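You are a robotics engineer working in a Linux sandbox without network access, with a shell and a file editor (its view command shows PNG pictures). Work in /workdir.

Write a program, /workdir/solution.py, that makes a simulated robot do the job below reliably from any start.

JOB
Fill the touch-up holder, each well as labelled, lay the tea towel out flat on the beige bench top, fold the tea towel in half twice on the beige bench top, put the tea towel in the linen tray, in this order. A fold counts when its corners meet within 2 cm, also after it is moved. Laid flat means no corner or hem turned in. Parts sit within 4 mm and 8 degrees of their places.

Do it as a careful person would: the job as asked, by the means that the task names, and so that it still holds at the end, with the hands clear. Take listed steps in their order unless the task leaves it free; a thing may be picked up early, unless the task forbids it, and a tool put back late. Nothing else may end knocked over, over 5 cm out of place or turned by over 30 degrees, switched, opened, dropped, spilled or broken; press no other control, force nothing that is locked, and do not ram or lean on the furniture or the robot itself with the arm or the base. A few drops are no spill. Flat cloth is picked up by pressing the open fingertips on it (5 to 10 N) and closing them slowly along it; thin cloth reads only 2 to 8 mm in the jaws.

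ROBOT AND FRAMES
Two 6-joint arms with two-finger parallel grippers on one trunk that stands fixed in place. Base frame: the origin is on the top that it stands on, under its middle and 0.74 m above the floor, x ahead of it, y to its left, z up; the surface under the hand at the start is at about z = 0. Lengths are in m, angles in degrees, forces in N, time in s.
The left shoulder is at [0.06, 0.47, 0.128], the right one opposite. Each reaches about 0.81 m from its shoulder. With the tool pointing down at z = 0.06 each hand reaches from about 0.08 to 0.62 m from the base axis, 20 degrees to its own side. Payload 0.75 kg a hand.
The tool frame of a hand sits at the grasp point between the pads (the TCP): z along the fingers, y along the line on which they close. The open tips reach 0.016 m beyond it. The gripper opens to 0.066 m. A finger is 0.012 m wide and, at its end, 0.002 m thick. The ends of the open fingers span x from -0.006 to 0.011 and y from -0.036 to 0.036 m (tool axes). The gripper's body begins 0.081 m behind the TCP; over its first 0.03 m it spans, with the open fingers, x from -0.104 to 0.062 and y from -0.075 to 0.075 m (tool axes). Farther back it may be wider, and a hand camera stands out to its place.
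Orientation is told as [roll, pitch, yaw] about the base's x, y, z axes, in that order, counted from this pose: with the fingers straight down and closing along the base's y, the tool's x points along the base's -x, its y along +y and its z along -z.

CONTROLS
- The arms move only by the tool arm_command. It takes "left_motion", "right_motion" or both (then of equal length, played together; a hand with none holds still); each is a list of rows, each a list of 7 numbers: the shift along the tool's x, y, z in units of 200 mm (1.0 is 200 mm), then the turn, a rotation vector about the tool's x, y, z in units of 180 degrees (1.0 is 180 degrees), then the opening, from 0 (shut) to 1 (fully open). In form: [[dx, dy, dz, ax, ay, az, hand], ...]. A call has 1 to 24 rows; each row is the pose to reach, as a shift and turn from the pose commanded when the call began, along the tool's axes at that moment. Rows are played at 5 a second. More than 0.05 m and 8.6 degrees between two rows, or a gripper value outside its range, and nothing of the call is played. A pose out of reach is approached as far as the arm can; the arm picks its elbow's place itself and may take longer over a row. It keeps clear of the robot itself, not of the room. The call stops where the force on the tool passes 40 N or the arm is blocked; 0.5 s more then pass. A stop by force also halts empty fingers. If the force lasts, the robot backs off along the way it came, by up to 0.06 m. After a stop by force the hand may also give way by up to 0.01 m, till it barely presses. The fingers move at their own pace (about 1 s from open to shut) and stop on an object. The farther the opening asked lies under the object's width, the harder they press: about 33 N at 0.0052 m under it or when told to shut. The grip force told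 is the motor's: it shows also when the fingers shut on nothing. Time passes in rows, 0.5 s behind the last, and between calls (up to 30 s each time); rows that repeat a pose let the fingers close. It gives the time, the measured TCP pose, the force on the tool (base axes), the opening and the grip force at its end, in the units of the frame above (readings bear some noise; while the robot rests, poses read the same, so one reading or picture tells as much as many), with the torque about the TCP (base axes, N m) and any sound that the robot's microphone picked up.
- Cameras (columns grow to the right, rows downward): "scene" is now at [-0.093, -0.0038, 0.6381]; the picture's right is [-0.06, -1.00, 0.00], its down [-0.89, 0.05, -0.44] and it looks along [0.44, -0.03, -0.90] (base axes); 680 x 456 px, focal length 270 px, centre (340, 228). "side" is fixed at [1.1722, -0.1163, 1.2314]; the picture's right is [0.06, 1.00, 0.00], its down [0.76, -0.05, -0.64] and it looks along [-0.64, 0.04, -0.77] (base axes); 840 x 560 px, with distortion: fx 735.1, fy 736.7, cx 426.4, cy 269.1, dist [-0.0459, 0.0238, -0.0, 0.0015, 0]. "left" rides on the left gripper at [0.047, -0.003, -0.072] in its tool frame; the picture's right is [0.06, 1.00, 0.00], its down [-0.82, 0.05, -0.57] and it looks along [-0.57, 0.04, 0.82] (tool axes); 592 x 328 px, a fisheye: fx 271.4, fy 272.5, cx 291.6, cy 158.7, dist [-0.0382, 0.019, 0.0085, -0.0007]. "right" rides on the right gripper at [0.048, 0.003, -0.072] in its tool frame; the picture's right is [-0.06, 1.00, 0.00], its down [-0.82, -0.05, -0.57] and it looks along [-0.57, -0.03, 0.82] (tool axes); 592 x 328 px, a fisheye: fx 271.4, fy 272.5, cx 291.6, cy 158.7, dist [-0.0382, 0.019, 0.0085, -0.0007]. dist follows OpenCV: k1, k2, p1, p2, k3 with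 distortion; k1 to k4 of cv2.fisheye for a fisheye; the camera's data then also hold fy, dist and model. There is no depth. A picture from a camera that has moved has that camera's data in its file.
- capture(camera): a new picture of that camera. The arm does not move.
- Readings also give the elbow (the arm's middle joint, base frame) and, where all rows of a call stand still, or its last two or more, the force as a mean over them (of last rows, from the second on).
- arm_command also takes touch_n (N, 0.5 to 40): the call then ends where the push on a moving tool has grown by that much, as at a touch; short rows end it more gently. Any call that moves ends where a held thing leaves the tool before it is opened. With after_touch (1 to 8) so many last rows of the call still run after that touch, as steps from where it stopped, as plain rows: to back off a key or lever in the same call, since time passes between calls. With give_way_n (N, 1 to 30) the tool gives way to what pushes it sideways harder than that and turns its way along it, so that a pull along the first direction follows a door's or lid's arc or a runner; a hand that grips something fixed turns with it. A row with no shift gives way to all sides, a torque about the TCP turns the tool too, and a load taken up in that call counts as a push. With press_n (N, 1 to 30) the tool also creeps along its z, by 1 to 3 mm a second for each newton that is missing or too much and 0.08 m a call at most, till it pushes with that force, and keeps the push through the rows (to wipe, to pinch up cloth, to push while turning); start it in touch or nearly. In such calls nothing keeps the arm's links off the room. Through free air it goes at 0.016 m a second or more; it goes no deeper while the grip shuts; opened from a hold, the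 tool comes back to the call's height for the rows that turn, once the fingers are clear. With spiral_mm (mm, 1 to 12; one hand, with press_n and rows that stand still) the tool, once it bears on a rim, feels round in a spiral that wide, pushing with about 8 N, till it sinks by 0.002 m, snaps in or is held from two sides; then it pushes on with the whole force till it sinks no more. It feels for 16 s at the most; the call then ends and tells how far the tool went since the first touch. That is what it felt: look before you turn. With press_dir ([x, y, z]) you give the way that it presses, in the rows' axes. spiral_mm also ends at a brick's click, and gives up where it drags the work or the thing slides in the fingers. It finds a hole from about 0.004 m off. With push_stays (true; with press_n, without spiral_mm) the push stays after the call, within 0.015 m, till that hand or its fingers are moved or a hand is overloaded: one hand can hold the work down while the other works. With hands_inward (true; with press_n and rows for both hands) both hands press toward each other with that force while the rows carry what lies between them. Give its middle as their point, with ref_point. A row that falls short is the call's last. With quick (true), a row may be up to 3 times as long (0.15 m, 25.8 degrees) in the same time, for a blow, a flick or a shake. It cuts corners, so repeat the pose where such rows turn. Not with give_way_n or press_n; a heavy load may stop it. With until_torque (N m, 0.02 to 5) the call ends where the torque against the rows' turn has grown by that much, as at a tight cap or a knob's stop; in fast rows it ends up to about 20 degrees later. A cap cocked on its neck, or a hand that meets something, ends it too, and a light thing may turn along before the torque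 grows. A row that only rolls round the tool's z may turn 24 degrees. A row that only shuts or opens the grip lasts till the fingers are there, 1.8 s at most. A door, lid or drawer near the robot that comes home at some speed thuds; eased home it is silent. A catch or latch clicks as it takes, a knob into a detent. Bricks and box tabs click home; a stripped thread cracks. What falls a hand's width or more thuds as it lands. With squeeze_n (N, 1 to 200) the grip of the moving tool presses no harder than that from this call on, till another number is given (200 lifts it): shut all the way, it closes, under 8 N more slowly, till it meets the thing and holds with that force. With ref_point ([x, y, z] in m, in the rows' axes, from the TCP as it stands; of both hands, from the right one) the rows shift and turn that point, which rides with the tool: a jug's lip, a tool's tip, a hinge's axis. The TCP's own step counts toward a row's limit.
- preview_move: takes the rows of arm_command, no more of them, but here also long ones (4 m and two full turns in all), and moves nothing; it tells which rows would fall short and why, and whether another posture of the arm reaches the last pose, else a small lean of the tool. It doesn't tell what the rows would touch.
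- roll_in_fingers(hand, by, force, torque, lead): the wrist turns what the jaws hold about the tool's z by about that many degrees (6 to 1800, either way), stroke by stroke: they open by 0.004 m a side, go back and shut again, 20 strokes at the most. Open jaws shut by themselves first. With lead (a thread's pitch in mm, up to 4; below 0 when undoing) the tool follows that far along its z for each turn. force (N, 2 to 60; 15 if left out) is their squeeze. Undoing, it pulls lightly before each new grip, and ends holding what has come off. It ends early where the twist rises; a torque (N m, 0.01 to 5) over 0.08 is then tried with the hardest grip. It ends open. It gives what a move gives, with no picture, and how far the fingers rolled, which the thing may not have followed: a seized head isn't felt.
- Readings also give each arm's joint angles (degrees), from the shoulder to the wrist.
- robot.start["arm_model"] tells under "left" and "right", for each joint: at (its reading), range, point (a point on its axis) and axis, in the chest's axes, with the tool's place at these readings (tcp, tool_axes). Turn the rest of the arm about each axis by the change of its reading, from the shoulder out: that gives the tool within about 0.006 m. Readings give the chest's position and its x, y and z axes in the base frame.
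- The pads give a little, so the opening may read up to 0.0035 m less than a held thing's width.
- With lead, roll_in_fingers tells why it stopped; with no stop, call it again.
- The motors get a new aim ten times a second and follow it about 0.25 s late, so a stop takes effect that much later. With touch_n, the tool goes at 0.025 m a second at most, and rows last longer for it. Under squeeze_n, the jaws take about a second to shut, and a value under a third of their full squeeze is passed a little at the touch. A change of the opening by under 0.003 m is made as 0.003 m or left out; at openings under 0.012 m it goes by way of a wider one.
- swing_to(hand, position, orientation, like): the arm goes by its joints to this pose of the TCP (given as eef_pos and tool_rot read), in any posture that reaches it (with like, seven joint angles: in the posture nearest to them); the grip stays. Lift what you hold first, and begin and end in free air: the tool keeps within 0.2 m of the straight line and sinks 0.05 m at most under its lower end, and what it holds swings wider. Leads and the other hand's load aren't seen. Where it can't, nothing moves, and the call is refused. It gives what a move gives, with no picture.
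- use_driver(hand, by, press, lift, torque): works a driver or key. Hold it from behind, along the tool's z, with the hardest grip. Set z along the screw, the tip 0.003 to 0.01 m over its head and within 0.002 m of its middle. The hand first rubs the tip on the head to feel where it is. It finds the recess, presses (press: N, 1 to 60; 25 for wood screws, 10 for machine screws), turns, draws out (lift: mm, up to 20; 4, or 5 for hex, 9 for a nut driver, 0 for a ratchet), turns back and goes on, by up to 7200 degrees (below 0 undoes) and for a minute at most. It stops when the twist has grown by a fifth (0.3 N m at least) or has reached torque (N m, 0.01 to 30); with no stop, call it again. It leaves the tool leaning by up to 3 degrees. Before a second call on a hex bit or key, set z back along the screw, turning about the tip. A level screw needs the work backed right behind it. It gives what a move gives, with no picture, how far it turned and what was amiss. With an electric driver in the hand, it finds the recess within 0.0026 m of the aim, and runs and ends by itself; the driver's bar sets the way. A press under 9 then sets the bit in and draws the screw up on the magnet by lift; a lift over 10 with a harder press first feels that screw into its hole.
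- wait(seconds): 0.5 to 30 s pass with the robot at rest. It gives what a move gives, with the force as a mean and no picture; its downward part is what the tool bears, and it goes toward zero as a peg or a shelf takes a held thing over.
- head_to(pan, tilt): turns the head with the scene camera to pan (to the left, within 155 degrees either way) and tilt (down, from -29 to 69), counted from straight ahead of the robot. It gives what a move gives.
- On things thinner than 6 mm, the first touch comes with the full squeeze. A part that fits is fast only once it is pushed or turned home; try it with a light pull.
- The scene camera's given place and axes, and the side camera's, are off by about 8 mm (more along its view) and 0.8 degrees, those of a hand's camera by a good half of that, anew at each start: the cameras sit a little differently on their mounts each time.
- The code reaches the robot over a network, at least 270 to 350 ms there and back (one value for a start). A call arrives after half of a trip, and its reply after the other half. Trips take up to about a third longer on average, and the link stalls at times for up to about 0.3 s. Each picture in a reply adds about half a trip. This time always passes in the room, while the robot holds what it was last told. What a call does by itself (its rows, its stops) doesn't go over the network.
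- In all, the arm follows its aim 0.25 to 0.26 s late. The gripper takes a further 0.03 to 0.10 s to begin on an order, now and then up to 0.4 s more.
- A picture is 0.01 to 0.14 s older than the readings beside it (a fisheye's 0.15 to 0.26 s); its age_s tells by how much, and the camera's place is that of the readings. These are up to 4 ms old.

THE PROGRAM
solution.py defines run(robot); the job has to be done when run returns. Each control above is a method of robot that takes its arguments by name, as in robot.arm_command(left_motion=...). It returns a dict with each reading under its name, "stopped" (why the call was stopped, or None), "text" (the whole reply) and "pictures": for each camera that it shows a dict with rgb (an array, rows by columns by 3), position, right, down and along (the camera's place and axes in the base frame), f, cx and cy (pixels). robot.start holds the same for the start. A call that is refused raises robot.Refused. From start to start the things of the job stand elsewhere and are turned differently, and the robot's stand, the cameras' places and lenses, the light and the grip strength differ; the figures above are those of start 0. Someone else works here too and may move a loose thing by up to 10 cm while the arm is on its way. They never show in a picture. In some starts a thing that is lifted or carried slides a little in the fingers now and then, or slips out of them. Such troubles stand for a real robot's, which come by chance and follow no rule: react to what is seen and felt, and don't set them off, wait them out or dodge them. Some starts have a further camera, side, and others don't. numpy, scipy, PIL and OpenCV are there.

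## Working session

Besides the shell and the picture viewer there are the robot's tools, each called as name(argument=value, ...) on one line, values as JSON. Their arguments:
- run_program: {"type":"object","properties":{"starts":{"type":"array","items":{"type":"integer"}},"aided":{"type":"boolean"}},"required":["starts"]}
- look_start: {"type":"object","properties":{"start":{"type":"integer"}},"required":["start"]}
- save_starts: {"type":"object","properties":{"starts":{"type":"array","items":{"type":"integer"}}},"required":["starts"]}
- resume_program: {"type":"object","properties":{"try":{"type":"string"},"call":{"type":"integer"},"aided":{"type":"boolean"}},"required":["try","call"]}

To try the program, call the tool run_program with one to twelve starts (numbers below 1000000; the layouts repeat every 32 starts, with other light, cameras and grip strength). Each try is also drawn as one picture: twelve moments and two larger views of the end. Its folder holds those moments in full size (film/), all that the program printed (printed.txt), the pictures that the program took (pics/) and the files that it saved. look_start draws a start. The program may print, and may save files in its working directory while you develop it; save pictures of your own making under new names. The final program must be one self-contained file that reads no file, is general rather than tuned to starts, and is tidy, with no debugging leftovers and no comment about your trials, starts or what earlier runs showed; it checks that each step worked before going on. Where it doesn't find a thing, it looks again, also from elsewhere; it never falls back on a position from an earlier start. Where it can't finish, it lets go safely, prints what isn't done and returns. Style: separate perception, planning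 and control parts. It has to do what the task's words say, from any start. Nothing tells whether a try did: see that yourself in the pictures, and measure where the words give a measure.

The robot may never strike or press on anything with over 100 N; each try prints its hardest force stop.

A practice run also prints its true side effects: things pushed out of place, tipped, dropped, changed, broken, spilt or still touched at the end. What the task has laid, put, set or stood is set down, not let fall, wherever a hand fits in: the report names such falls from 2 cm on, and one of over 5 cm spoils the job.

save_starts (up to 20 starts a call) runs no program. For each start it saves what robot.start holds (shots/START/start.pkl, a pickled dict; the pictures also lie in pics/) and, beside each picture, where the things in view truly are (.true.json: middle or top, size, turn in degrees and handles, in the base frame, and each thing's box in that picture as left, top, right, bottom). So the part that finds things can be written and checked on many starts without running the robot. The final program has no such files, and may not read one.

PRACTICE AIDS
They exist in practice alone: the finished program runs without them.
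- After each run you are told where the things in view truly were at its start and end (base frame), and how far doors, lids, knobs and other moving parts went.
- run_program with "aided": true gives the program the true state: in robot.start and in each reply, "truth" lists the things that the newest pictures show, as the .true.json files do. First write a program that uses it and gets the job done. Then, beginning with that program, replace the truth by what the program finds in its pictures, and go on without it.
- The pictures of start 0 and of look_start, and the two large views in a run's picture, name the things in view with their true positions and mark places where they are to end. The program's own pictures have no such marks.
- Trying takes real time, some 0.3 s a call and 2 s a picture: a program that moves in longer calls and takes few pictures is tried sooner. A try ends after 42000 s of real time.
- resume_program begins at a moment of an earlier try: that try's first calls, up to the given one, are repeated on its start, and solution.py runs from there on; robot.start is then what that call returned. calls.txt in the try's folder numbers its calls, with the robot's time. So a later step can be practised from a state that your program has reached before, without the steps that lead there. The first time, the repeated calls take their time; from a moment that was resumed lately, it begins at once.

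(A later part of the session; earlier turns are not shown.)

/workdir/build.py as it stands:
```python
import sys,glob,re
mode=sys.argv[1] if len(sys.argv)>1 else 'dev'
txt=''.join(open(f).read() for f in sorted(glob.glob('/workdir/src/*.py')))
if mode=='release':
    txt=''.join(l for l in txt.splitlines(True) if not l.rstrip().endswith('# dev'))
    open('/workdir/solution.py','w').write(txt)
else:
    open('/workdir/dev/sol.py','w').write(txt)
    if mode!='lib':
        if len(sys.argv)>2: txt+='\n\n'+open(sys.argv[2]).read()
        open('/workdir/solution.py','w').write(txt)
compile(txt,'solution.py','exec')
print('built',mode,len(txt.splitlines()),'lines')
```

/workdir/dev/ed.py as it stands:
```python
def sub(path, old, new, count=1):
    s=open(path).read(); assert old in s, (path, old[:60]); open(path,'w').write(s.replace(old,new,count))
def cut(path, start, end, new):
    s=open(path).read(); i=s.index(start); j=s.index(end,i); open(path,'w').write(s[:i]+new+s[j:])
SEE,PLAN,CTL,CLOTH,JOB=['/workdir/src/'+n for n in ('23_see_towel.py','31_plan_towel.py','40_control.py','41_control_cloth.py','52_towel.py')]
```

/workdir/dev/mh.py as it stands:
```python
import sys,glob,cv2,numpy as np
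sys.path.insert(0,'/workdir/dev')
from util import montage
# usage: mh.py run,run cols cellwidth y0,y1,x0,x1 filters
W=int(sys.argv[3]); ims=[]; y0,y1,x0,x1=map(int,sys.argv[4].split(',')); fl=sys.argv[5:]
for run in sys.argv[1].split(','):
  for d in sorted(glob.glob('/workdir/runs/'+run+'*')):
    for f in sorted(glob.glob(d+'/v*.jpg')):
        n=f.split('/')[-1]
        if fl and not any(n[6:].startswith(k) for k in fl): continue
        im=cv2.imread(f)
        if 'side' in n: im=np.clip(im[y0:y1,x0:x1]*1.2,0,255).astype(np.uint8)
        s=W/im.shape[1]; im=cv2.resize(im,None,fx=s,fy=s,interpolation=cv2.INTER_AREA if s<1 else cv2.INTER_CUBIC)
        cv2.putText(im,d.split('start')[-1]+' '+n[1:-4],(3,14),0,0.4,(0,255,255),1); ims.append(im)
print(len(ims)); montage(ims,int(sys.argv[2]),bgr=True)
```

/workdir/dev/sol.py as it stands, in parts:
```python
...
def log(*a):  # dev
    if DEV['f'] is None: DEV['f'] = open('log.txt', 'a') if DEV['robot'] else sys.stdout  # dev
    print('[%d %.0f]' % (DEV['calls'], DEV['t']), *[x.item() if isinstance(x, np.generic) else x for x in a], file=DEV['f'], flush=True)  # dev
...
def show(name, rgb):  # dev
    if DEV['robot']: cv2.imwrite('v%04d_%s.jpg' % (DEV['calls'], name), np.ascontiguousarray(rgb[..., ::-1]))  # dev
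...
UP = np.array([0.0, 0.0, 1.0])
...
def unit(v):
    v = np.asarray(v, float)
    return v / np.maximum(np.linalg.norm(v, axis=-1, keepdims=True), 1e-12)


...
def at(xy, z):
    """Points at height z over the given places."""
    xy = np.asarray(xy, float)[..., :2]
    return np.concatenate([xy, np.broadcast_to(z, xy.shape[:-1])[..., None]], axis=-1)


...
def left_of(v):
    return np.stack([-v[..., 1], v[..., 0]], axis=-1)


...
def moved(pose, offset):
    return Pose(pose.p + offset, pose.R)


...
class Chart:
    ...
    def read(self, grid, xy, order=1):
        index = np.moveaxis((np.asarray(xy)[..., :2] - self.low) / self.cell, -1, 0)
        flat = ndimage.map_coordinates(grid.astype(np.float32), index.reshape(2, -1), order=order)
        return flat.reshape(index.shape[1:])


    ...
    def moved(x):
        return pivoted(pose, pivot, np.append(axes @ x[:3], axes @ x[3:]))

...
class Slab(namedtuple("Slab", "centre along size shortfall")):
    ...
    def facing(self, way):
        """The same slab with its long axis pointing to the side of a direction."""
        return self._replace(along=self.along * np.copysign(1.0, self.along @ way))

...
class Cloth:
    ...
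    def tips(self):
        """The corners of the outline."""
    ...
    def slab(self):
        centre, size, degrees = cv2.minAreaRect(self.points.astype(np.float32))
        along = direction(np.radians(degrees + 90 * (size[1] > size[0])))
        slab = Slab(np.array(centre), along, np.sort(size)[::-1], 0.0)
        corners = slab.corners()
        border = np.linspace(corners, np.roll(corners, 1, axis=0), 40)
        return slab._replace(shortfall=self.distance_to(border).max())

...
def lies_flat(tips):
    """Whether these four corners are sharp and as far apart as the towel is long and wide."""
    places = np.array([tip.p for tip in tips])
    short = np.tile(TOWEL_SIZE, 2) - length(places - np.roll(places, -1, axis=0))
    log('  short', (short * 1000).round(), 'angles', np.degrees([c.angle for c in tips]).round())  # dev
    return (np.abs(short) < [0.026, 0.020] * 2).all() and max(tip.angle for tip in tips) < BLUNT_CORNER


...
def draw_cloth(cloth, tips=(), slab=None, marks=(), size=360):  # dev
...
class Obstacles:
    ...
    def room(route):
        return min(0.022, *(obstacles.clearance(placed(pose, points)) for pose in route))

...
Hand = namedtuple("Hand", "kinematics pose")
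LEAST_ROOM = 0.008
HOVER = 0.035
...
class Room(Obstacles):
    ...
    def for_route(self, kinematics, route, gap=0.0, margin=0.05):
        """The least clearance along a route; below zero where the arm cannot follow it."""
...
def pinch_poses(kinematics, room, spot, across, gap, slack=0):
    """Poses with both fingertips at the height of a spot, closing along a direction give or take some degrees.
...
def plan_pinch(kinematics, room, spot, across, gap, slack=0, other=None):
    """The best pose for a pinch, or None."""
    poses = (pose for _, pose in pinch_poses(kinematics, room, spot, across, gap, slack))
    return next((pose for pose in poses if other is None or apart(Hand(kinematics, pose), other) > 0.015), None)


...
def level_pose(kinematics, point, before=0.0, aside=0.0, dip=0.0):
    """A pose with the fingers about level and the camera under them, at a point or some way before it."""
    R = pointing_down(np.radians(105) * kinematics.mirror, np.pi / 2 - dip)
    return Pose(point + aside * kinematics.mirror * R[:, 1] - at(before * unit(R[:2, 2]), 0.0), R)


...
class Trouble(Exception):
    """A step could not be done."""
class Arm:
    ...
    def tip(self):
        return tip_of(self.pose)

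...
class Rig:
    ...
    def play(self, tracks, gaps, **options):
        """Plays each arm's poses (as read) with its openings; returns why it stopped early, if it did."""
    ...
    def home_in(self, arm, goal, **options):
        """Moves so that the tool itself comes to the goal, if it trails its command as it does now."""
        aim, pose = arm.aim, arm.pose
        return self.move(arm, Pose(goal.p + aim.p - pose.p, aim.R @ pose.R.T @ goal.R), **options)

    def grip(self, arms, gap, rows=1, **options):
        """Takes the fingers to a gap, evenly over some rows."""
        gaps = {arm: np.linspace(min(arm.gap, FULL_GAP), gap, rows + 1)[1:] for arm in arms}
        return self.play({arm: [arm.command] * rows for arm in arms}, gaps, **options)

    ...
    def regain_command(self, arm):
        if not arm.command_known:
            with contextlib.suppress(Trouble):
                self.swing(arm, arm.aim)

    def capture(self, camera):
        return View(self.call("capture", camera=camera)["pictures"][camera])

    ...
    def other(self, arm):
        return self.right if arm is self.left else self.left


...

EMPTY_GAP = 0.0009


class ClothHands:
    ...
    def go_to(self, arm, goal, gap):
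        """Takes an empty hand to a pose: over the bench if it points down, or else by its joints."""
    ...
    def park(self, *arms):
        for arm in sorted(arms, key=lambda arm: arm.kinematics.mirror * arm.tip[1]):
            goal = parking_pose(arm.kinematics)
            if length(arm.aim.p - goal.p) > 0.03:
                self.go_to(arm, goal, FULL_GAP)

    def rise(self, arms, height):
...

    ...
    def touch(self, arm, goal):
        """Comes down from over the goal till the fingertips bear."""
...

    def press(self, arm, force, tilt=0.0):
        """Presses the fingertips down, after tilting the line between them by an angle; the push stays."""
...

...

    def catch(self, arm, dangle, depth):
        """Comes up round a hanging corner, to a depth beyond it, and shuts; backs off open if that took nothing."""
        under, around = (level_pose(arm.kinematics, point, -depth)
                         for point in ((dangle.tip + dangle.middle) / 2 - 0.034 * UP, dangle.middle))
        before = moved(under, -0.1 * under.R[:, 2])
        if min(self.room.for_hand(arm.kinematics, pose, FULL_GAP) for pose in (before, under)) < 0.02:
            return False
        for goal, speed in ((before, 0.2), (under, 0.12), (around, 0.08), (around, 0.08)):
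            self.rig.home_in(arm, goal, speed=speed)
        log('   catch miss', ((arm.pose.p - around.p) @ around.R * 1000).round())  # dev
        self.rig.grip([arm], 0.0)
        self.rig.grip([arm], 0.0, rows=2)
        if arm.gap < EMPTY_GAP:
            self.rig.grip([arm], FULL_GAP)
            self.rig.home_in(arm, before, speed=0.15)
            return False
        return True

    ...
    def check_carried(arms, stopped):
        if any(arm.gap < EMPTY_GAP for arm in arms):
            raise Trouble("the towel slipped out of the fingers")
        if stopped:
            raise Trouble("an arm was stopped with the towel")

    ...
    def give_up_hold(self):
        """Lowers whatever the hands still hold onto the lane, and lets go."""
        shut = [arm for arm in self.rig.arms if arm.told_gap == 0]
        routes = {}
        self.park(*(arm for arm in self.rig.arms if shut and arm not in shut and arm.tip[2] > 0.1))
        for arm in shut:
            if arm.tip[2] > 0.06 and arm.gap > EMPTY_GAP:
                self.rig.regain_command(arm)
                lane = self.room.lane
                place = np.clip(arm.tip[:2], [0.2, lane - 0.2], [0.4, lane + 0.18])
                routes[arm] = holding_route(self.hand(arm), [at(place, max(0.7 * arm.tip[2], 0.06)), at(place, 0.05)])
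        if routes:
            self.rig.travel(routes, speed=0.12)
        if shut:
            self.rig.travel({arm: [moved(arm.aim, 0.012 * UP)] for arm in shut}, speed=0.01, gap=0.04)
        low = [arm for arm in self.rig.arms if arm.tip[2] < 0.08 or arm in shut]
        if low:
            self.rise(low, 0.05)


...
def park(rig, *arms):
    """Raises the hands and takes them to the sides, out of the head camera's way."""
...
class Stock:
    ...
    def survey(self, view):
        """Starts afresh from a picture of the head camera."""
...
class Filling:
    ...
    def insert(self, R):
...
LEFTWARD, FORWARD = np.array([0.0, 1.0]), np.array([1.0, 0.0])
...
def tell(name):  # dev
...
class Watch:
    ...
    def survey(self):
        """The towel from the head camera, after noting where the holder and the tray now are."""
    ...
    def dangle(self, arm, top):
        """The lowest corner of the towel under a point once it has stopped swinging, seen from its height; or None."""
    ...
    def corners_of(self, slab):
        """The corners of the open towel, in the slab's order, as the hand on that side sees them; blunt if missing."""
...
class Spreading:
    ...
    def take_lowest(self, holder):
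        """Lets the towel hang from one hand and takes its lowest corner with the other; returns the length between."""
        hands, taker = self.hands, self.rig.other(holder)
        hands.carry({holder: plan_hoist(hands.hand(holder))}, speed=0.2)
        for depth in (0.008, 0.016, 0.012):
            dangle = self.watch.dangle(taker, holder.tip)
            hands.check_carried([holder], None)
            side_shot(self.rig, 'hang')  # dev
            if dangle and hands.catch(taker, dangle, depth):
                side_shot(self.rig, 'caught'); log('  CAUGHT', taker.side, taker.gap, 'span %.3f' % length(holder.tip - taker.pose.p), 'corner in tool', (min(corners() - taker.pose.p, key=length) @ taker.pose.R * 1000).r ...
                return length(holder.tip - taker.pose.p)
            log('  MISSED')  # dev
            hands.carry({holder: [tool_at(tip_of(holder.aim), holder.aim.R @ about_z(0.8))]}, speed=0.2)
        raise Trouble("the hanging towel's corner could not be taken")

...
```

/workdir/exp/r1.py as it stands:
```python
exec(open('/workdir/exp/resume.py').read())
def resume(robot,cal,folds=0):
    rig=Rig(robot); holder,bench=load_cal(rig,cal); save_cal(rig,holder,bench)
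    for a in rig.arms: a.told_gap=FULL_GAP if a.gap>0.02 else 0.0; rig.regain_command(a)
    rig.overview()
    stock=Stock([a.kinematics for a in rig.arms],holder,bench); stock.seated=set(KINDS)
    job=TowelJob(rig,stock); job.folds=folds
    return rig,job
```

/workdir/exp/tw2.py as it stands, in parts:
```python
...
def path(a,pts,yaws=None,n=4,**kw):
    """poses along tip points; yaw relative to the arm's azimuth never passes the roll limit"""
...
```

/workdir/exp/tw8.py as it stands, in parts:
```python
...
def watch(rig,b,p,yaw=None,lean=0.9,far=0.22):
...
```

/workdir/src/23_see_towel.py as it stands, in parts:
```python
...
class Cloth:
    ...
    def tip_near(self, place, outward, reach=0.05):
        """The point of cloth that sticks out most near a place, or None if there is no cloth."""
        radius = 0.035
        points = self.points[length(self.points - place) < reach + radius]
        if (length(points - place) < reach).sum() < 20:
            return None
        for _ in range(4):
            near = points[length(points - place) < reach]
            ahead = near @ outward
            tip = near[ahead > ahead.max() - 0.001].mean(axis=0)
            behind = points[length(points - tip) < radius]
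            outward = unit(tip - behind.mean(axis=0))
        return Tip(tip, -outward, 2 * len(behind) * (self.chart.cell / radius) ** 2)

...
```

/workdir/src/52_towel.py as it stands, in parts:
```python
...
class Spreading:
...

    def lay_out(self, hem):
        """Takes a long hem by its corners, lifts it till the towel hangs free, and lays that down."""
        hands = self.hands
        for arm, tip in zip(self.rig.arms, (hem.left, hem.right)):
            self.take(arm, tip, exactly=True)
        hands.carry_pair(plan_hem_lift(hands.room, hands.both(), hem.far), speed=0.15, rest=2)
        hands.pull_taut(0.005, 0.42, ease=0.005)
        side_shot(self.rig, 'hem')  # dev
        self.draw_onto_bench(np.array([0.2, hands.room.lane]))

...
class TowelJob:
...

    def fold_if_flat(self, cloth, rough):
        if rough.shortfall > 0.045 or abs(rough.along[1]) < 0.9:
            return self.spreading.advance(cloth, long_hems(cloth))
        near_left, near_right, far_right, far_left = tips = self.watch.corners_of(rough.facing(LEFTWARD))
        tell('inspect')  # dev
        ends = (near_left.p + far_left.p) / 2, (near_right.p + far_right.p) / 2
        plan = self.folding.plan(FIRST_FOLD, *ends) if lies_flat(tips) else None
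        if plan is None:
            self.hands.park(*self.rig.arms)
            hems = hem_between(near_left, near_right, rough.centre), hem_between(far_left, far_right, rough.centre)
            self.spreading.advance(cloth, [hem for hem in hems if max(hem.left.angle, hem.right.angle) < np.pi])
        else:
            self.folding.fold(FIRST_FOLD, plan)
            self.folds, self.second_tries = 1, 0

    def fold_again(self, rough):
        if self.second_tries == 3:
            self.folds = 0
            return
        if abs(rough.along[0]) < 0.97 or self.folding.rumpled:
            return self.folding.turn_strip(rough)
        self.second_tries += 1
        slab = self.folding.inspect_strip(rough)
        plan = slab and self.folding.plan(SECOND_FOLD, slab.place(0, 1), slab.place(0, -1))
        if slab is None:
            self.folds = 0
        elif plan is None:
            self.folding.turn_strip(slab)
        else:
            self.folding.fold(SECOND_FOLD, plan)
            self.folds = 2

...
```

View /workdir/tmp/a.png

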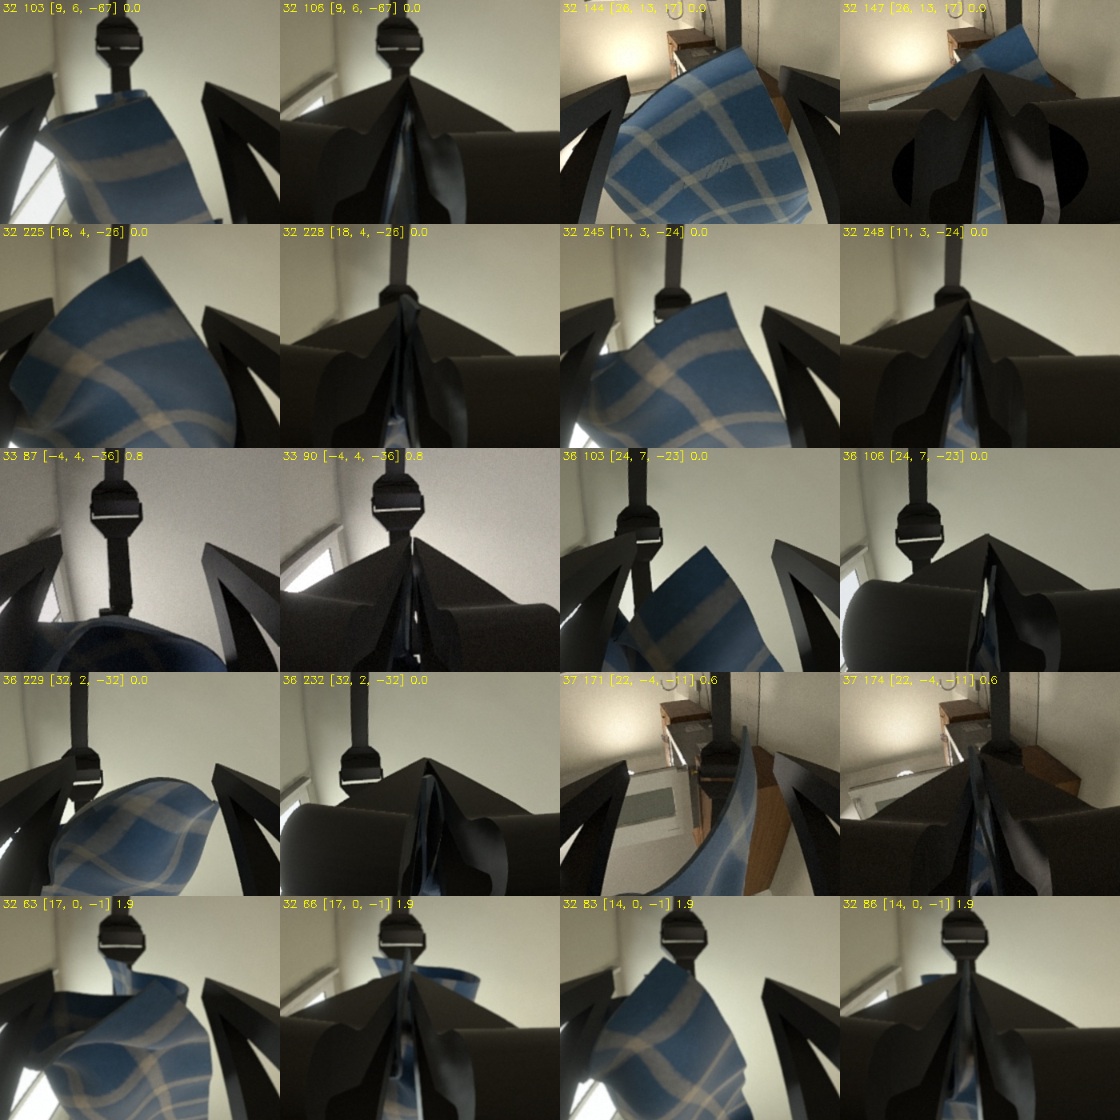

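```bash
cd /workdir && cat exp/resume.py && python3 - <<'EOF'
import sys; sys.path.insert(0,'dev')
from ed import *
sub(CLOTH,'''    def catch(self, arm, dangle, depth):
        """Comes up round a hanging corner, to a depth beyond it, and shuts; backs off open if that took nothing."""
        under, around = (level_pose(arm.kinematics, point, -depth)
                         for point in ((dangle.tip + dangle.middle) / 2 - 0.034 * UP, dangle.middle))
''','''    def catch(self, arm, dangle):
        """Comes up round a hanging corner and shuts the fingertips on it; backs off open if they took nothing."""
        under, around = (level_pose(arm.kinematics, point, 0.004)
                         for point in ((dangle.tip + dangle.middle) / 2 - 0.034 * UP, dangle.middle + 0.01 * UP))
''')
sub(JOB,"for depth in (0.008, 0.016, 0.012):","for _ in range(4):")
sub(JOB,"hands.catch(taker, dangle, depth)","hands.catch(taker, dangle)")
sub(CLOTH,"        if any(arm.gap < EMPTY_GAP for arm in arms):\n            raise Trouble(\"the towel slipped","        if any(arm.gap < SHUT_GAP for arm in arms):\n            raise Trouble(\"the towel slipped")
sub(CLOTH,"EMPTY_GAP = 0.0009\n","EMPTY_GAP = 0.0009\nSHUT_GAP = 0.00025\n")
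sub(CLOTH,"if arm.tip[2] > 0.06 and arm.gap > EMPTY_GAP:","if arm.tip[2] > 0.06:")
EOF
sed -n 1,175p src/23_see_towel.py
```

```text
def load_cal(rig,path):
    d=pickle.load(open(path,'rb'))
    for a,(j,m) in zip(rig.arms,d['arms']): a.kinematics.joint_errors=j; a.mount=Pose(*m)
    rig.head_mount=Pose(*d['head_mount']) if 'head_mount' in d else relative(rig.capture('scene').given,Pose(*d['head']))
    return Pose(*d['holder']),d['bench']
def save_cal(rig,holder,bench):
    dump('cal', dict(arms=[(a.kinematics.joint_errors, tuple(a.mount)) for a in rig.arms], head_mount=tuple(rig.head_mount), holder=tuple(holder), bench=bench))


# ======================================================================================
# Perception: the towel and the tray
# ======================================================================================

TOWEL_SIZE = np.array([0.435, 0.295])
PLAID_PITCH = 0.040
TRAY_HALF = np.array([0.1485, 0.1185])
TRAY_HEIGHT = 0.030
TRAY_FLOOR = 0.004
SHARP_CORNER, BLUNT_CORNER = np.radians([100, 120])
CORNER_SHARES = ((1, 1), (-1, 1), (-1, -1), (1, -1))

Tip = namedtuple("Tip", "p inward angle")


class Slab(namedtuple("Slab", "centre along size shortfall")):
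    """The rectangle round a piece of cloth; shortfall is the farthest that the cloth stays inside its border."""

    def place(self, along, across):
        """The point at these shares, from -1 to 1, of the half length and the half width."""
        return self.centre + (along * self.size[0] * self.along + across * self.size[1] * left_of(self.along)) / 2

    def corners(self):
        return np.array([self.place(*shares) for shares in CORNER_SHARES])

    def facing(self, way):
        """The same slab with its long axis pointing to the side of a direction."""
        return self._replace(along=self.along * np.copysign(1.0, self.along @ way))

    def pose(self):
        return flat_pose(self.centre, heading(self.along))


class Cloth:
    """The towel in a view, drawn on a level plane as if seen from straight above."""

    def __init__(self, view, chart, z=0.003):
        self.chart = chart
        colours, self.seen = chart.draw(view, view.colour, z)
        self.colours = colours * self.seen[..., None]
        blue, _ = blue_tint(self.colours)
        near_blue = ndimage.distance_transform_edt(blue < 0.04) * chart.cell < 0.008
        labels, _ = ndimage.label(ndimage.binary_opening((blue > -0.07) & near_blue & self.seen))
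        blue_areas = np.bincount(labels[(blue > 0.04) & (labels > 0)], minlength=labels.max() + 1) * chart.cell ** 2
        self.mask = ndimage.binary_fill_holes(blue_areas[labels] > max(0.0006, 0.15 * blue_areas.max()))
        self.points = chart.places[self.mask]
        self.area = len(self.points) * chart.cell ** 2
        DEV['cloth'] = self  # dev

    def tip_near(self, place, outward, reach=0.05):
        """The point of cloth that sticks out most near a place, or None if there is no cloth."""
        radius = 0.035
        points = self.points[length(self.points - place) < reach + radius]
        if (length(points - place) < reach).sum() < 20:
            return None
        for _ in range(4):
            near = points[length(points - place) < reach]
            ahead = near @ outward
            tip = near[ahead > ahead.max() - 0.001].mean(axis=0)
            behind = points[length(points - tip) < radius]
            outward = unit(tip - behind.mean(axis=0))
        return Tip(tip, -outward, 2 * len(behind) * (self.chart.cell / radius) ** 2)

    def corner_near(self, place, inward):
        """A corner by the sharp edge of its blue, with its angle just behind the tip; None if there is no cloth."""
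        cell, depth = self.chart.cell, 0.01
        bridged = ndimage.distance_transform_edt(blue_tint(self.colours)[0] < 0.04) * cell < 0.006
        tight = self.mask & ndimage.binary_fill_holes(ndimage.distance_transform_edt(bridged) * cell > 0.0055)
        points = self.chart.places[tight & (length(self.chart.places - place) < 0.08)]
        if len(points) < 200:
            return None
        behind = points @ inward - (points @ inward).min()
        angle = 2 * np.arctan((behind < depth).sum() * (cell / depth) ** 2)
        return Tip(points[behind < 0.0015].mean(axis=0), inward, angle)

    def tips(self):
        """The corners of the outline."""
        cells = int(0.03 / self.chart.cell)
        disc = (length(np.stack(np.indices((2 * cells + 1,) * 2), axis=-1) - cells) <= cells).astype(np.float32)
        share = cv2.filter2D((self.mask | ~self.seen).astype(np.float32), -1, disc / disc.sum())
        share[~self.mask] = 1.0
        tips = []
        for place in self.chart.places[(share == ndimage.minimum_filter(share, 2 * cells + 1)) & (share < 0.42)]:
            around = self.points[length(self.points - place) < 0.03].mean(axis=0)
            tip = self.tip_near(place, unit(place - around), 0.02)
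            if tip and all(length(tip.p - other.p) > 0.02 for other in tips):
                tips.append(tip)
        return tips

    def distance_to(self, places):
        """How far places are from the cloth; nil where they are hidden."""
        return self.chart.read(ndimage.distance_transform_edt(self.seen & ~self.mask) * self.chart.cell, places)

    def reach(self, place, way, inward):
        """How far the cloth goes on along a way from a place on its hem; None if its end is hidden."""
        steps = np.arange(0.06, 0.17, self.chart.cell)
        lines = place + np.arange(0.0, 0.04, 0.005)[:, None, None] * inward + steps[:, None] * way
        covered, seen = (self.chart.read(layer, lines) > 0.5 for layer in (self.mask, self.seen))
        _, ends = np.nonzero(covered[:, :-2] & ~covered[:, 1:-1] & seen[:, 2:])
        return np.median(steps[ends]) if len(ends) > 2 else None

    def slab(self):
        centre, size, degrees = cv2.minAreaRect(self.points.astype(np.float32))
        along = direction(np.radians(degrees + 90 * (size[1] > size[0])))
        slab = Slab(np.array(centre), along, np.sort(size)[::-1], 0.0)
        corners = slab.corners()
        border = np.linspace(corners, np.roll(corners, 1, axis=0), 40)
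        return slab._replace(shortfall=self.distance_to(border).max())

    def redness(self):
        """Where the plaid's white lines are."""
        return self.colours[..., 0] / np.maximum(self.colours[..., 2], 1.0)

    def weave_along(self, way, region):
        """The share of the pattern in a region of the chart that comes from lines about along a direction."""
        inner = region & ndimage.binary_erosion(self.mask, iterations=int(0.004 / self.chart.cell))
        if inner.sum() * self.chart.cell ** 2 < 0.004:
            return 0.0
        places, values = self.chart.places[inner], self.redness[inner] - self.redness[inner].mean()

        def share(slant):
            across = places @ left_of(direction(heading(way) + slant))
            rows = ((across - across.min()) / 0.003).astype(int)
            return (np.bincount(rows, values) ** 2 / np.maximum(np.bincount(rows), 1)).sum() / (values @ values)

        return max(map(share, np.radians(np.arange(-8, 9, 2))))

    def white_line(self, place, inward, depths):
        """A point abreast of a place and the direction of the plaid's nearest white line that runs inward; or None."""
        offsets = np.arange(-PLAID_PITCH / 2, PLAID_PITCH / 2, 0.00025)
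        inner = ndimage.binary_erosion(self.mask & self.seen, iterations=int(0.003 / self.chart.cell))
        best = (0.12, None)
        for slant in np.radians(np.arange(-8, 9)):
            way = direction(heading(inward) + slant)
            places = place + offsets[:, None, None] * left_of(way) + np.arange(*depths, 0.002)[:, None] * way
            valid = self.chart.read(inner, places) > 0.99
            count = valid.sum(axis=1)
            profile = (self.chart.read(self.redness, places) * valid).sum(axis=1) / np.maximum(count, 1)
            if (count > 8).mean() > 0.5:
                rise = ndimage.gaussian_filter1d(np.where(count > 8, profile - np.median(profile[count > 8]), 0.0), 8)
                if rise.max() > best[0]:
                    best = (rise.max(), (place + offsets[rise.argmax()] * left_of(way), way))
        return best[1]

    def line_at_hem(self, place, inward):
        """Where the plaid's white line that runs inward from near a place meets the hem; None if none shows."""
        found = self.white_line(place, inward, (0.008, 0.07))
        if found is None:
            return None
        line = found[0] + np.arange(-0.03, 0.03, 0.0005)[:, None] * found[1]
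        covered = self.chart.read(self.mask, line) > 0.5
        return line[covered.argmax()] if covered.any() and not covered[0] else None


Hem = namedtuple("Hem", "fault left right far")


def hem_between(left, right, middle, fault=0.0):
    """A long hem; it is a far one if it lies beyond the cloth's middle."""
    blunt = sum(abs(tip.angle - SHARP_CORNER) for tip in (left, right))
    fault += 0.5 * max(TOWEL_SIZE[0] - length(left.p - right.p), 0.0) + 0.02 * blunt
    return Hem(fault, left, right, (middle - right.p) @ left_of(left.p - right.p) > 0)


def long_hems(cloth):
    """The pairs of tips that look like the ends of a long hem which lies uppermost."""
    hems = []
    for left, right in itertools.combinations(sorted(cloth.tips(), key=lambda tip: -tip.p[1]), 2):
        span, hem = length(left.p - right.p), unit(left.p - right.p)
        if 0.34 < span < TOWEL_SIZE[0] + 0.025 and hem[1] > 0.45 and cloth.area > 0.052:
            inside = (cloth.chart.places - right.p) @ left_of(hem)
            inside *= np.sign(inside[cloth.mask].mean())
```

```bash
cd /workdir && cat > exp/strokelib.py <<'EOF'
def stroke(job,slab,shares,gap=0.0,hold=True,press=2,start=0.115,end=-0.02,side_on=False):
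    rig,hands=job.rig,job.hands
    arm=rig.left if shares[0]>0 else rig.right; other=rig.other(arm)
    place=slab.place(*shares); inward=unit(-shares[0]*slab.along-shares[1]*left_of(slab.along))
    a,b=at(place+start*inward,0.001),at(place+end*inward,0.001)
    poses=[p for _,p in pinch_poses(arm.kinematics,hands.room,b,left_of(inward) if side_on else inward,gap,45) if hands.room.for_route(arm.kinematics,[moved(p,a-b)],gap)>LEAST_ROOM]
    last=poses[0]; first=moved(last,a-b)
    log('stroke',arm.side,'lean %.0f'%np.degrees(np.arccos(-last.R[2,2])),'z',last.R[:,2],'y',last.R[:,1],a,b)
    if hold:
        spot=at(place+0.33*inward,0.001)
        pose=plan_pinch(other.kinematics,hands.room,spot,inward,0.0,90,Hand(arm.kinematics,first))
        hands.go_to(other,moved(pose,HOVER*UP),0.0); hands.touch(other,pose)
    hands.go_to(arm,moved(first,HOVER*UP),gap); hands.touch(arm,first)
    if hold: hands.press(other,8)
    show('s0',rig.capture(arm.side).rgb)
    if press:
        rig.grip([arm],gap,rows=3,press_n=press,press_dir=arm.down)
        for k in range(3):
            n=6; rig.play({arm:[moved(arm.command,(b-a)/3*s) for s in np.arange(1,n+1)/n]},{arm:[gap]*n},press_n=press,press_dir=arm.down)
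            show('s1',rig.capture(arm.side).rgb); log('  at',arm.tip,arm.force,other.force)
    else:
        z=arm.tip[2]; rig.regain_command(arm)
        for k in range(4):
            rig.home_in(arm,moved(first,(b-a)/3*k+(z+0.002)*UP),speed=0.05)
            if k: show('s1',rig.capture(arm.side).rgb)
            log('  at',arm.tip,arm.force,other.force)
    hands.rise([arm]+[other]*hold,0.04); show('s2',rig.capture(arm.side).rgb); tell('stroked')
def full_slab(cloth):
    s=cloth.slab().facing(LEFTWARD)
    return s
EOF
cat > exp/s1.py <<'EOF'
exec(open('/workdir/exp/r1.py').read())
exec(open('/workdir/exp/strokelib.py').read())
def run(robot):
    rig,job=resume(robot,'/workdir/runs/084_start41/d0041_cal.pkl')
    cloth=job.watch.survey(); tell('begin'); slab=full_slab(cloth)
    stroke(job,slab,(1,1))
    job.hands.park(*rig.arms)
    cloth=job.watch.survey(); show('survey',draw_cloth(cloth,cloth.tips(),cloth.slab()))
    lies_flat(job.watch.corners_of(full_slab(cloth)))
EOF
python3 build.py dev exp/s1.py; sed -n 432,437p runs/084_start41/calls.txt
```

```text
built dev 3162 lines
432 815.0 s arm_command
433 819.9 s arm_command
434 824.5 s arm_command
435 824.8 s capture
436 829.5 s arm_command
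437 829.9 s capture
```

resume_program(try="084_start41", call=435, aided=true)

```text
start 41: the program ran to its end; ended at 878 s after 30 calls; force stops 0; side effects: none; picture: runs/086_start41/film.png
truly, at the start (base frame, m): cleaner bottle middle [0.091, 0.073, 0.053], turned 141.0 degrees; swab tube middle [0.074, 0.334, 0.043], turned 128.0 degrees; cavity paint pot middle [0.425, 0.112, 0.03], turned -153.0 degrees; primer pot middle [0.296, -0.014, 0.03], turned -115.0 degrees; thinner bottle middle [0.224, 0.413, 0.04], turned 46.0 degrees; polish jar middle [0.047, 0.162, 0.028], turned 143.0 degrees; grease pot middle [0.152, 0.224, 0.028], turned 68.0 degrees; brush tube middle [0.258, 0.205, 0.043], turned 160.0 degrees; sanding paste pot middle [0.225, 0.356, 0.028], turned 80.0 degrees; tea towel middle [0.454, -0.046, 0.021], its own corners [[0.408, -0.074, 0.001], [0.323, -0.093, 0.008], [0.502, 0.012, 0.001], [0.548, -0.118, 0.001]], 24% lying open; beige bench top top [0.26, -0.07, 0.0], turned 90.0 degrees; tray top [0.41, -0.465, 0.004], turned 90.0 degrees; touch-up holder middle [0.475, 0.27, 0.016], turned 90.0 degrees
truly, at the end (base frame, m): cleaner bottle middle [0.408, 0.211, 0.059], turned -170.0 degrees; swab tube middle [0.408, 0.27, 0.049], turned -179.0 degrees; cavity paint pot middle [0.408, 0.33, 0.036], turned -130.0 degrees; primer pot middle [0.47, 0.21, 0.036], turned -34.0 degrees; thinner bottle middle [0.469, 0.271, 0.046], turned 9.0 degrees; polish jar middle [0.469, 0.331, 0.034], turned -143.0 degrees; grease pot middle [0.53, 0.211, 0.034], turned 117.0 degrees; brush tube middle [0.529, 0.27, 0.049], turned -170.0 degrees; sanding paste pot middle [0.532, 0.33, 0.034], turned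 107.0 degrees; tea towel middle [0.283, -0.092, 0.001], its own corners [[0.136, -0.287, 0.001], [0.425, -0.303, 0.005], [0.414, 0.118, 0.001], [0.132, 0.107, 0.022]], 94% lying open; beige bench top top [0.26, -0.07, 0.0], turned 90.0 degrees; tray top [0.41, -0.465, 0.004], turned 90.0 degrees; linen tray middle [0.41, -0.465, 0.015], turned 90.0 degrees; touch-up holder middle [0.475, 0.27, 0.016], turned 90.0 degrees
```

```bash
cd /workdir && cut -c1-220 runs/086_start41/log.txt && cd dev && python3 mh.py 086 3 400 130,430,110,440 s0 s1 s2 survey corner11
```

```text
[4 827] holder search [0.072 0.438 0.   ] 0.0 0.38888099789619446
[4 827]   holder fit [-2.6 -1.3 -1.7] [ 0.01 -0.01  0.45] fits 11 of 116 hold 4.0
[4 827]   tray [ 0.412 -0.468  0.   ] 0.0 0.76
[4 827] begin TRUE [[140, -309, 1], [429, -308, 5], [427, 117, 1], [181, 69, 13]] 01 289 32 251 03 380 12 425 02 514 13 451 open 1.0 top 0.013
[4 827] stroke left lean 0 z [ 0.  0. -1.] y [ 0.7071 -0.7071  0.    ] [0.2153 0.0367 0.001 ] [0.1199 0.1321 0.001 ]
[7 836]    stopped: stopped in row 1 (right hand): the force on the tool changed by as much as was asked; the commanded pose now lies on the row's line, as far along as the tool got
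[10 845]    stopped: stopped in row 1 (left hand): the force on the tool changed by as much as was asked; the commanded pose now lies on the row's line, as far along as the tool got
[15 850]   at [0.1891 0.0642 0.0008] [ 5.4 -7.8  3.6] [-1.   1.4 11. ]
[17 853]   at [0.1575 0.0951 0.001 ] [ 4.6 -7.5  4.9] [-1.5  1.6  7.4]
[19 855]   at [0.1248 0.1263 0.0013] [ 5.3 -6.9  4.7] [0.1 1.5 9.5]
[23 859] stroked TRUE [[136, -287, 1], [425, -303, 5], [414, 118, 1], [132, 107, 22]] 01 289 32 283 03 395 12 421 02 491 13 504 open 0.94 top 0.022
[26 868] holder search [0.072 0.438 0.   ] 0.0 0.3892022669315338
[26 868]   holder fit [-2.9 -1.5 -1.1] [ 0.   -0.01  0.52] fits 11 of 116 hold 3.0
[26 868]   tray [ 0.412 -0.468  0.   ] 0.0 0.76
[28 873]   corner 1 1 corner 3 off [-3. -3.] z 22 angle 113
[28 873]   corner 1 -1 corner 2 off [ 4. -1.] z 1 angle 104
[30 878]   corner -1 1 corner 0 off [5. 3.] z 1 angle 116
[30 878]   corner -1 -1 corner 1 off [3. 4.] z 5 angle 110
[30 878]   short [47.  8. 18.  6.] angles [113. 116. 110. 104.]
7
```

View /workdir/tmp/a.png

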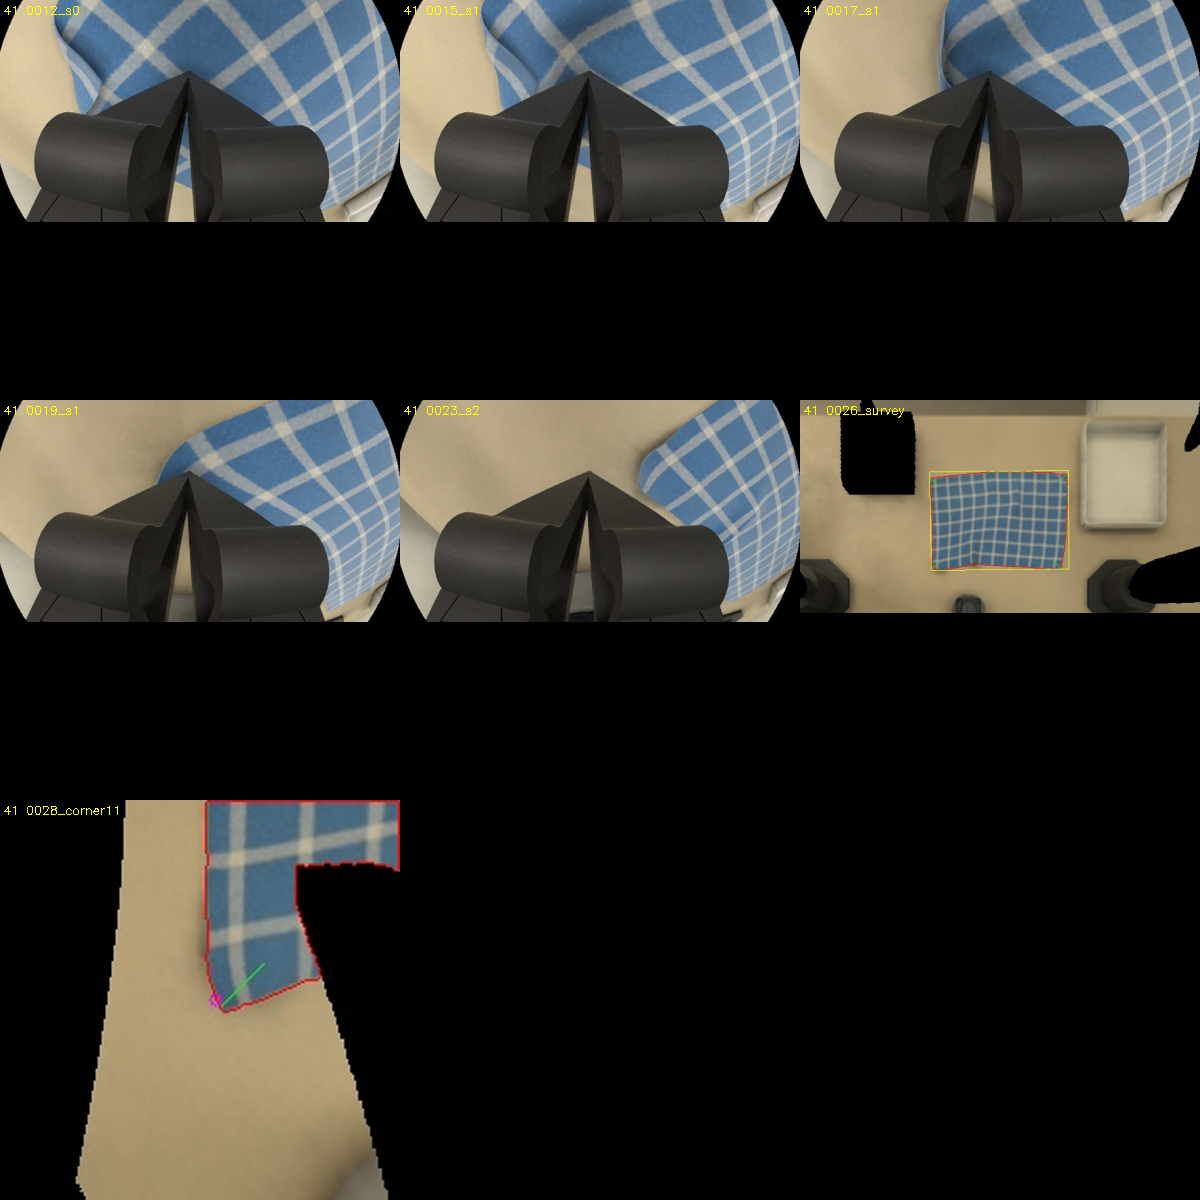

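```bash
cd /workdir && sed -i 's/stroke(job,slab,(1,1))/stroke(job,slab,(1,1),hold=False,press=0,end=0.0)/' exp/s1.py && sed -i 's/(z+0.002)\*UP/(z+0.004)*UP/' exp/strokelib.py && python3 build.py dev exp/s1.py
```

```text
built dev 3162 lines
```

resume_program(try="084_start41", call=435, aided=true)

```text
start 41: the program ran to its end; ended at 863 s after 24 calls; force stops 0; side effects: none; picture: runs/087_start41/film.png
truly, at the start (base frame, m): cleaner bottle middle [0.091, 0.073, 0.053], turned 141.0 degrees; swab tube middle [0.074, 0.334, 0.043], turned 128.0 degrees; cavity paint pot middle [0.425, 0.112, 0.03], turned -153.0 degrees; primer pot middle [0.296, -0.014, 0.03], turned -115.0 degrees; thinner bottle middle [0.224, 0.413, 0.04], turned 46.0 degrees; polish jar middle [0.047, 0.162, 0.028], turned 143.0 degrees; grease pot middle [0.152, 0.224, 0.028], turned 68.0 degrees; brush tube middle [0.258, 0.205, 0.043], turned 160.0 degrees; sanding paste pot middle [0.225, 0.356, 0.028], turned 80.0 degrees; tea towel middle [0.454, -0.046, 0.021], its own corners [[0.408, -0.074, 0.001], [0.323, -0.093, 0.008], [0.502, 0.012, 0.001], [0.548, -0.118, 0.001]], 24% lying open; beige bench top top [0.26, -0.07, 0.0], turned 90.0 degrees; tray top [0.41, -0.465, 0.004], turned 90.0 degrees; touch-up holder middle [0.475, 0.27, 0.016], turned 90.0 degrees
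truly, at the end (base frame, m): cleaner bottle middle [0.408, 0.211, 0.059], turned -170.0 degrees; swab tube middle [0.408, 0.27, 0.049], turned -179.0 degrees; cavity paint pot middle [0.408, 0.33, 0.036], turned -130.0 degrees; primer pot middle [0.47, 0.21, 0.036], turned -34.0 degrees; thinner bottle middle [0.469, 0.271, 0.046], turned 9.0 degrees; polish jar middle [0.469, 0.331, 0.034], turned -143.0 degrees; grease pot middle [0.53, 0.211, 0.034], turned 117.0 degrees; brush tube middle [0.529, 0.27, 0.049], turned -170.0 degrees; sanding paste pot middle [0.532, 0.33, 0.034], turned 107.0 degrees; tea towel middle [0.239, -0.043, 0.001], its own corners [[0.109, -0.263, 0.001], [0.396, -0.246, 0.005], [0.371, 0.18, 0.001], [0.128, 0.12, 0.011]], 99% lying open; beige bench top top [0.26, -0.07, 0.0], turned 90.0 degrees; tray top [0.41, -0.465, 0.004], turned 90.0 degrees; linen tray middle [0.41, -0.465, 0.015], turned 90.0 degrees; touch-up holder middle [0.475, 0.27, 0.016], turned 90.0 degrees
```

```bash
cd /workdir && grep -v -E "holder|tray|stopped" runs/087_start41/log.txt | cut -c1-220
```

```text
[4 827] begin TRUE [[140, -309, 1], [429, -308, 5], [427, 117, 1], [181, 69, 13]] 01 289 32 251 03 380 12 425 02 514 13 451 open 1.0 top 0.013
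[4 827] stroke left lean 0 z [ 0.  0. -1.] y [ 0.7071 -0.7071  0.    ] [0.2153 0.0367 0.001 ] [0.134 0.118 0.001]
[10 840]   at [0.2154 0.0378 0.0008] [0.2 0.3 3.5] [-0.2 -0.2 -0.7]
[12 842]   at [0.1902 0.065  0.001 ] [ 1.8 -5.6  3.2] [ 0.6  0.2 -1.1]
[14 844]   at [0.1605 0.0926 0.0011] [ 1.3 -6.6 -0.3] [ 0.2 -0.3 -0.1]
[16 846]   at [0.1337 0.1174 0.0079] [ 1.6 -5.2 -1.2] [ 0.6 -0.1 -0.4]
[18 848] stroked TRUE [[109, -263, 1], [396, -246, 5], [371, 180, 1], [128, 120, 12]] 01 288 32 251 03 384 12 427 02 515 13 454 open 0.99 top 0.012
[22 858]   corner 1 1 corner 3 off [ 6. 47.] z 11 angle 161
[22 858]   corner 1 -1 corner 2 off [ 4. -0.] z 1 angle 96
[24 862]   corner -1 1 corner 0 off [5. 3.] z 1 angle 113
[24 862]   corner -1 -1 corner 1 off [3. 4.] z 5 angle 112
[24 862]   short [ 7.  9. 13. 54.] angles [161. 113. 112.  96.]
```

```bash
cd /workdir && python3 - <<'EOF'
s=open('/workdir/tmp/src_before_edge/52_towel.py').read()
i=s.index('    def lay_out'); print(s[i:s.index('# ====',i)])
i=s.index('    def fold_if_flat'); print(s[i:s.index('    def fold_again',i)])
EOF
sed -n 168,198p src/23_see_towel.py | cut -c1-160
```

```text
    def lay_out(self, way):
        """Lifts the held hem till the towel hangs free, and lays it down toward +x (way 1) or -x (way -1)."""
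        hands, self.last_way = self.hands, way
        hands.carry_pair(plan_hem_lift(hands.room, hands.both(), way), speed=0.15, rest=2)
        hands.pull_taut(0.005, 0.42, ease=0.006)
        side_shot(self.rig, 'hem')  # dev
        routes = plan_lay(hands.room, hands.both(), (0.475 if way > 0 else 0.14, hands.room.lane), 0.262)
        hands.lay(dict(zip(self.rig.arms, routes)))
        side_shot(self.rig, 'laid')  # dev
        hands.let_go(self.rig.arms)



    def fold_if_flat(self, cloth, rough):
        if rough.shortfall > 0.045 or abs(rough.along[1]) < 0.9:
            return self.spreading.advance(cloth, long_hems(cloth))
        near_left, near_right, far_right, far_left = tips = self.watch.corners_of(rough.facing(LEFTWARD))
        tell('inspect')  # dev
        if lies_flat(tips) and length(far_left.p - far_right.p) < length(near_left.p - near_right.p) + 0.008:
            self.folding.smooth_hem(hem_between(far_left, far_right, rough.centre))
            near_left, near_right, far_right, far_left = tips = self.watch.corners_of(rough.facing(LEFTWARD))
            tell('inspect')  # dev
        ends = (near_left.p + far_left.p) / 2, (near_right.p + far_right.p) / 2
        plan = self.folding.plan(FIRST_FOLD, *ends) if lies_flat(tips) else None
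        if plan is None:
            self.hands.park(*self.rig.arms)
            hems = hem_between(near_left, near_right, rough.centre), hem_between(far_left, far_right, rough.centre)
            self.spreading.advance(cloth, [hem for hem in hems if max(hem.left.angle, hem.right.angle) < np.pi])
        else:
            self.folding.fold(FIRST_FOLD, plan)
            self.folds = 1


def long_hems(cloth):
    """The pairs of tips that look like the ends of a long hem which lies uppermost."""
    hems = []
    for left, right in itertools.combinations(sorted(cloth.tips(), key=lambda tip: -tip.p[1]), 2):
        span, hem = length(left.p - right.p), unit(left.p - right.p)
        if 0.34 < span < TOWEL_SIZE[0] + 0.025 and hem[1] > 0.45 and cloth.area > 0.052:
            inside = (cloth.chart.places - right.p) @ left_of(hem)
            inside *= np.sign(inside[cloth.mask].mean())
            outside = (inside[cloth.mask] < -0.025).mean()
            midway = np.abs((cloth.chart.places - right.p) @ hem - span / 2) < 0.25 * span
            weave = cloth.weave_along(hem, midway & (inside > 0.005) & (inside < 0.06))
            log('   hem? span %.3f outside %.2f weave %.2f' % (span, outside, weave), off(left.p), off(right.p))  # dev
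            if outside < 0.36 and weave > 0.13 and inside[cloth.mask].max() > 0.175:
                hems.append(hem_between(left, right, cloth.points.mean(axis=0), -0.3 * min(weave, 0.35)))
    return hems


def lies_flat(tips):
    """Whether these four corners are sharp and as far apart as the towel is long and wide."""
    places = np.array([tip.p for tip in tips])
    short = np.tile(TOWEL_SIZE, 2) - length(places - np.roll(places, -1, axis=0))
    log('  short', (short * 1000).round(), 'angles', np.degrees([c.angle for c in tips]).round())  # dev
    return (np.abs(short) < [0.026, 0.020] * 2).all() and max(tip.angle for tip in tips) < BLUNT_CORNER


class Drape:
    """The towel in a level view, as it hangs under a point."""

    def __init__(self, view, top):
        self.eye, self.top = view.pose.p, top
        rays = view.rays(np.stack(np.indices(view.blocked.shape)[::-1], axis=-1))
```

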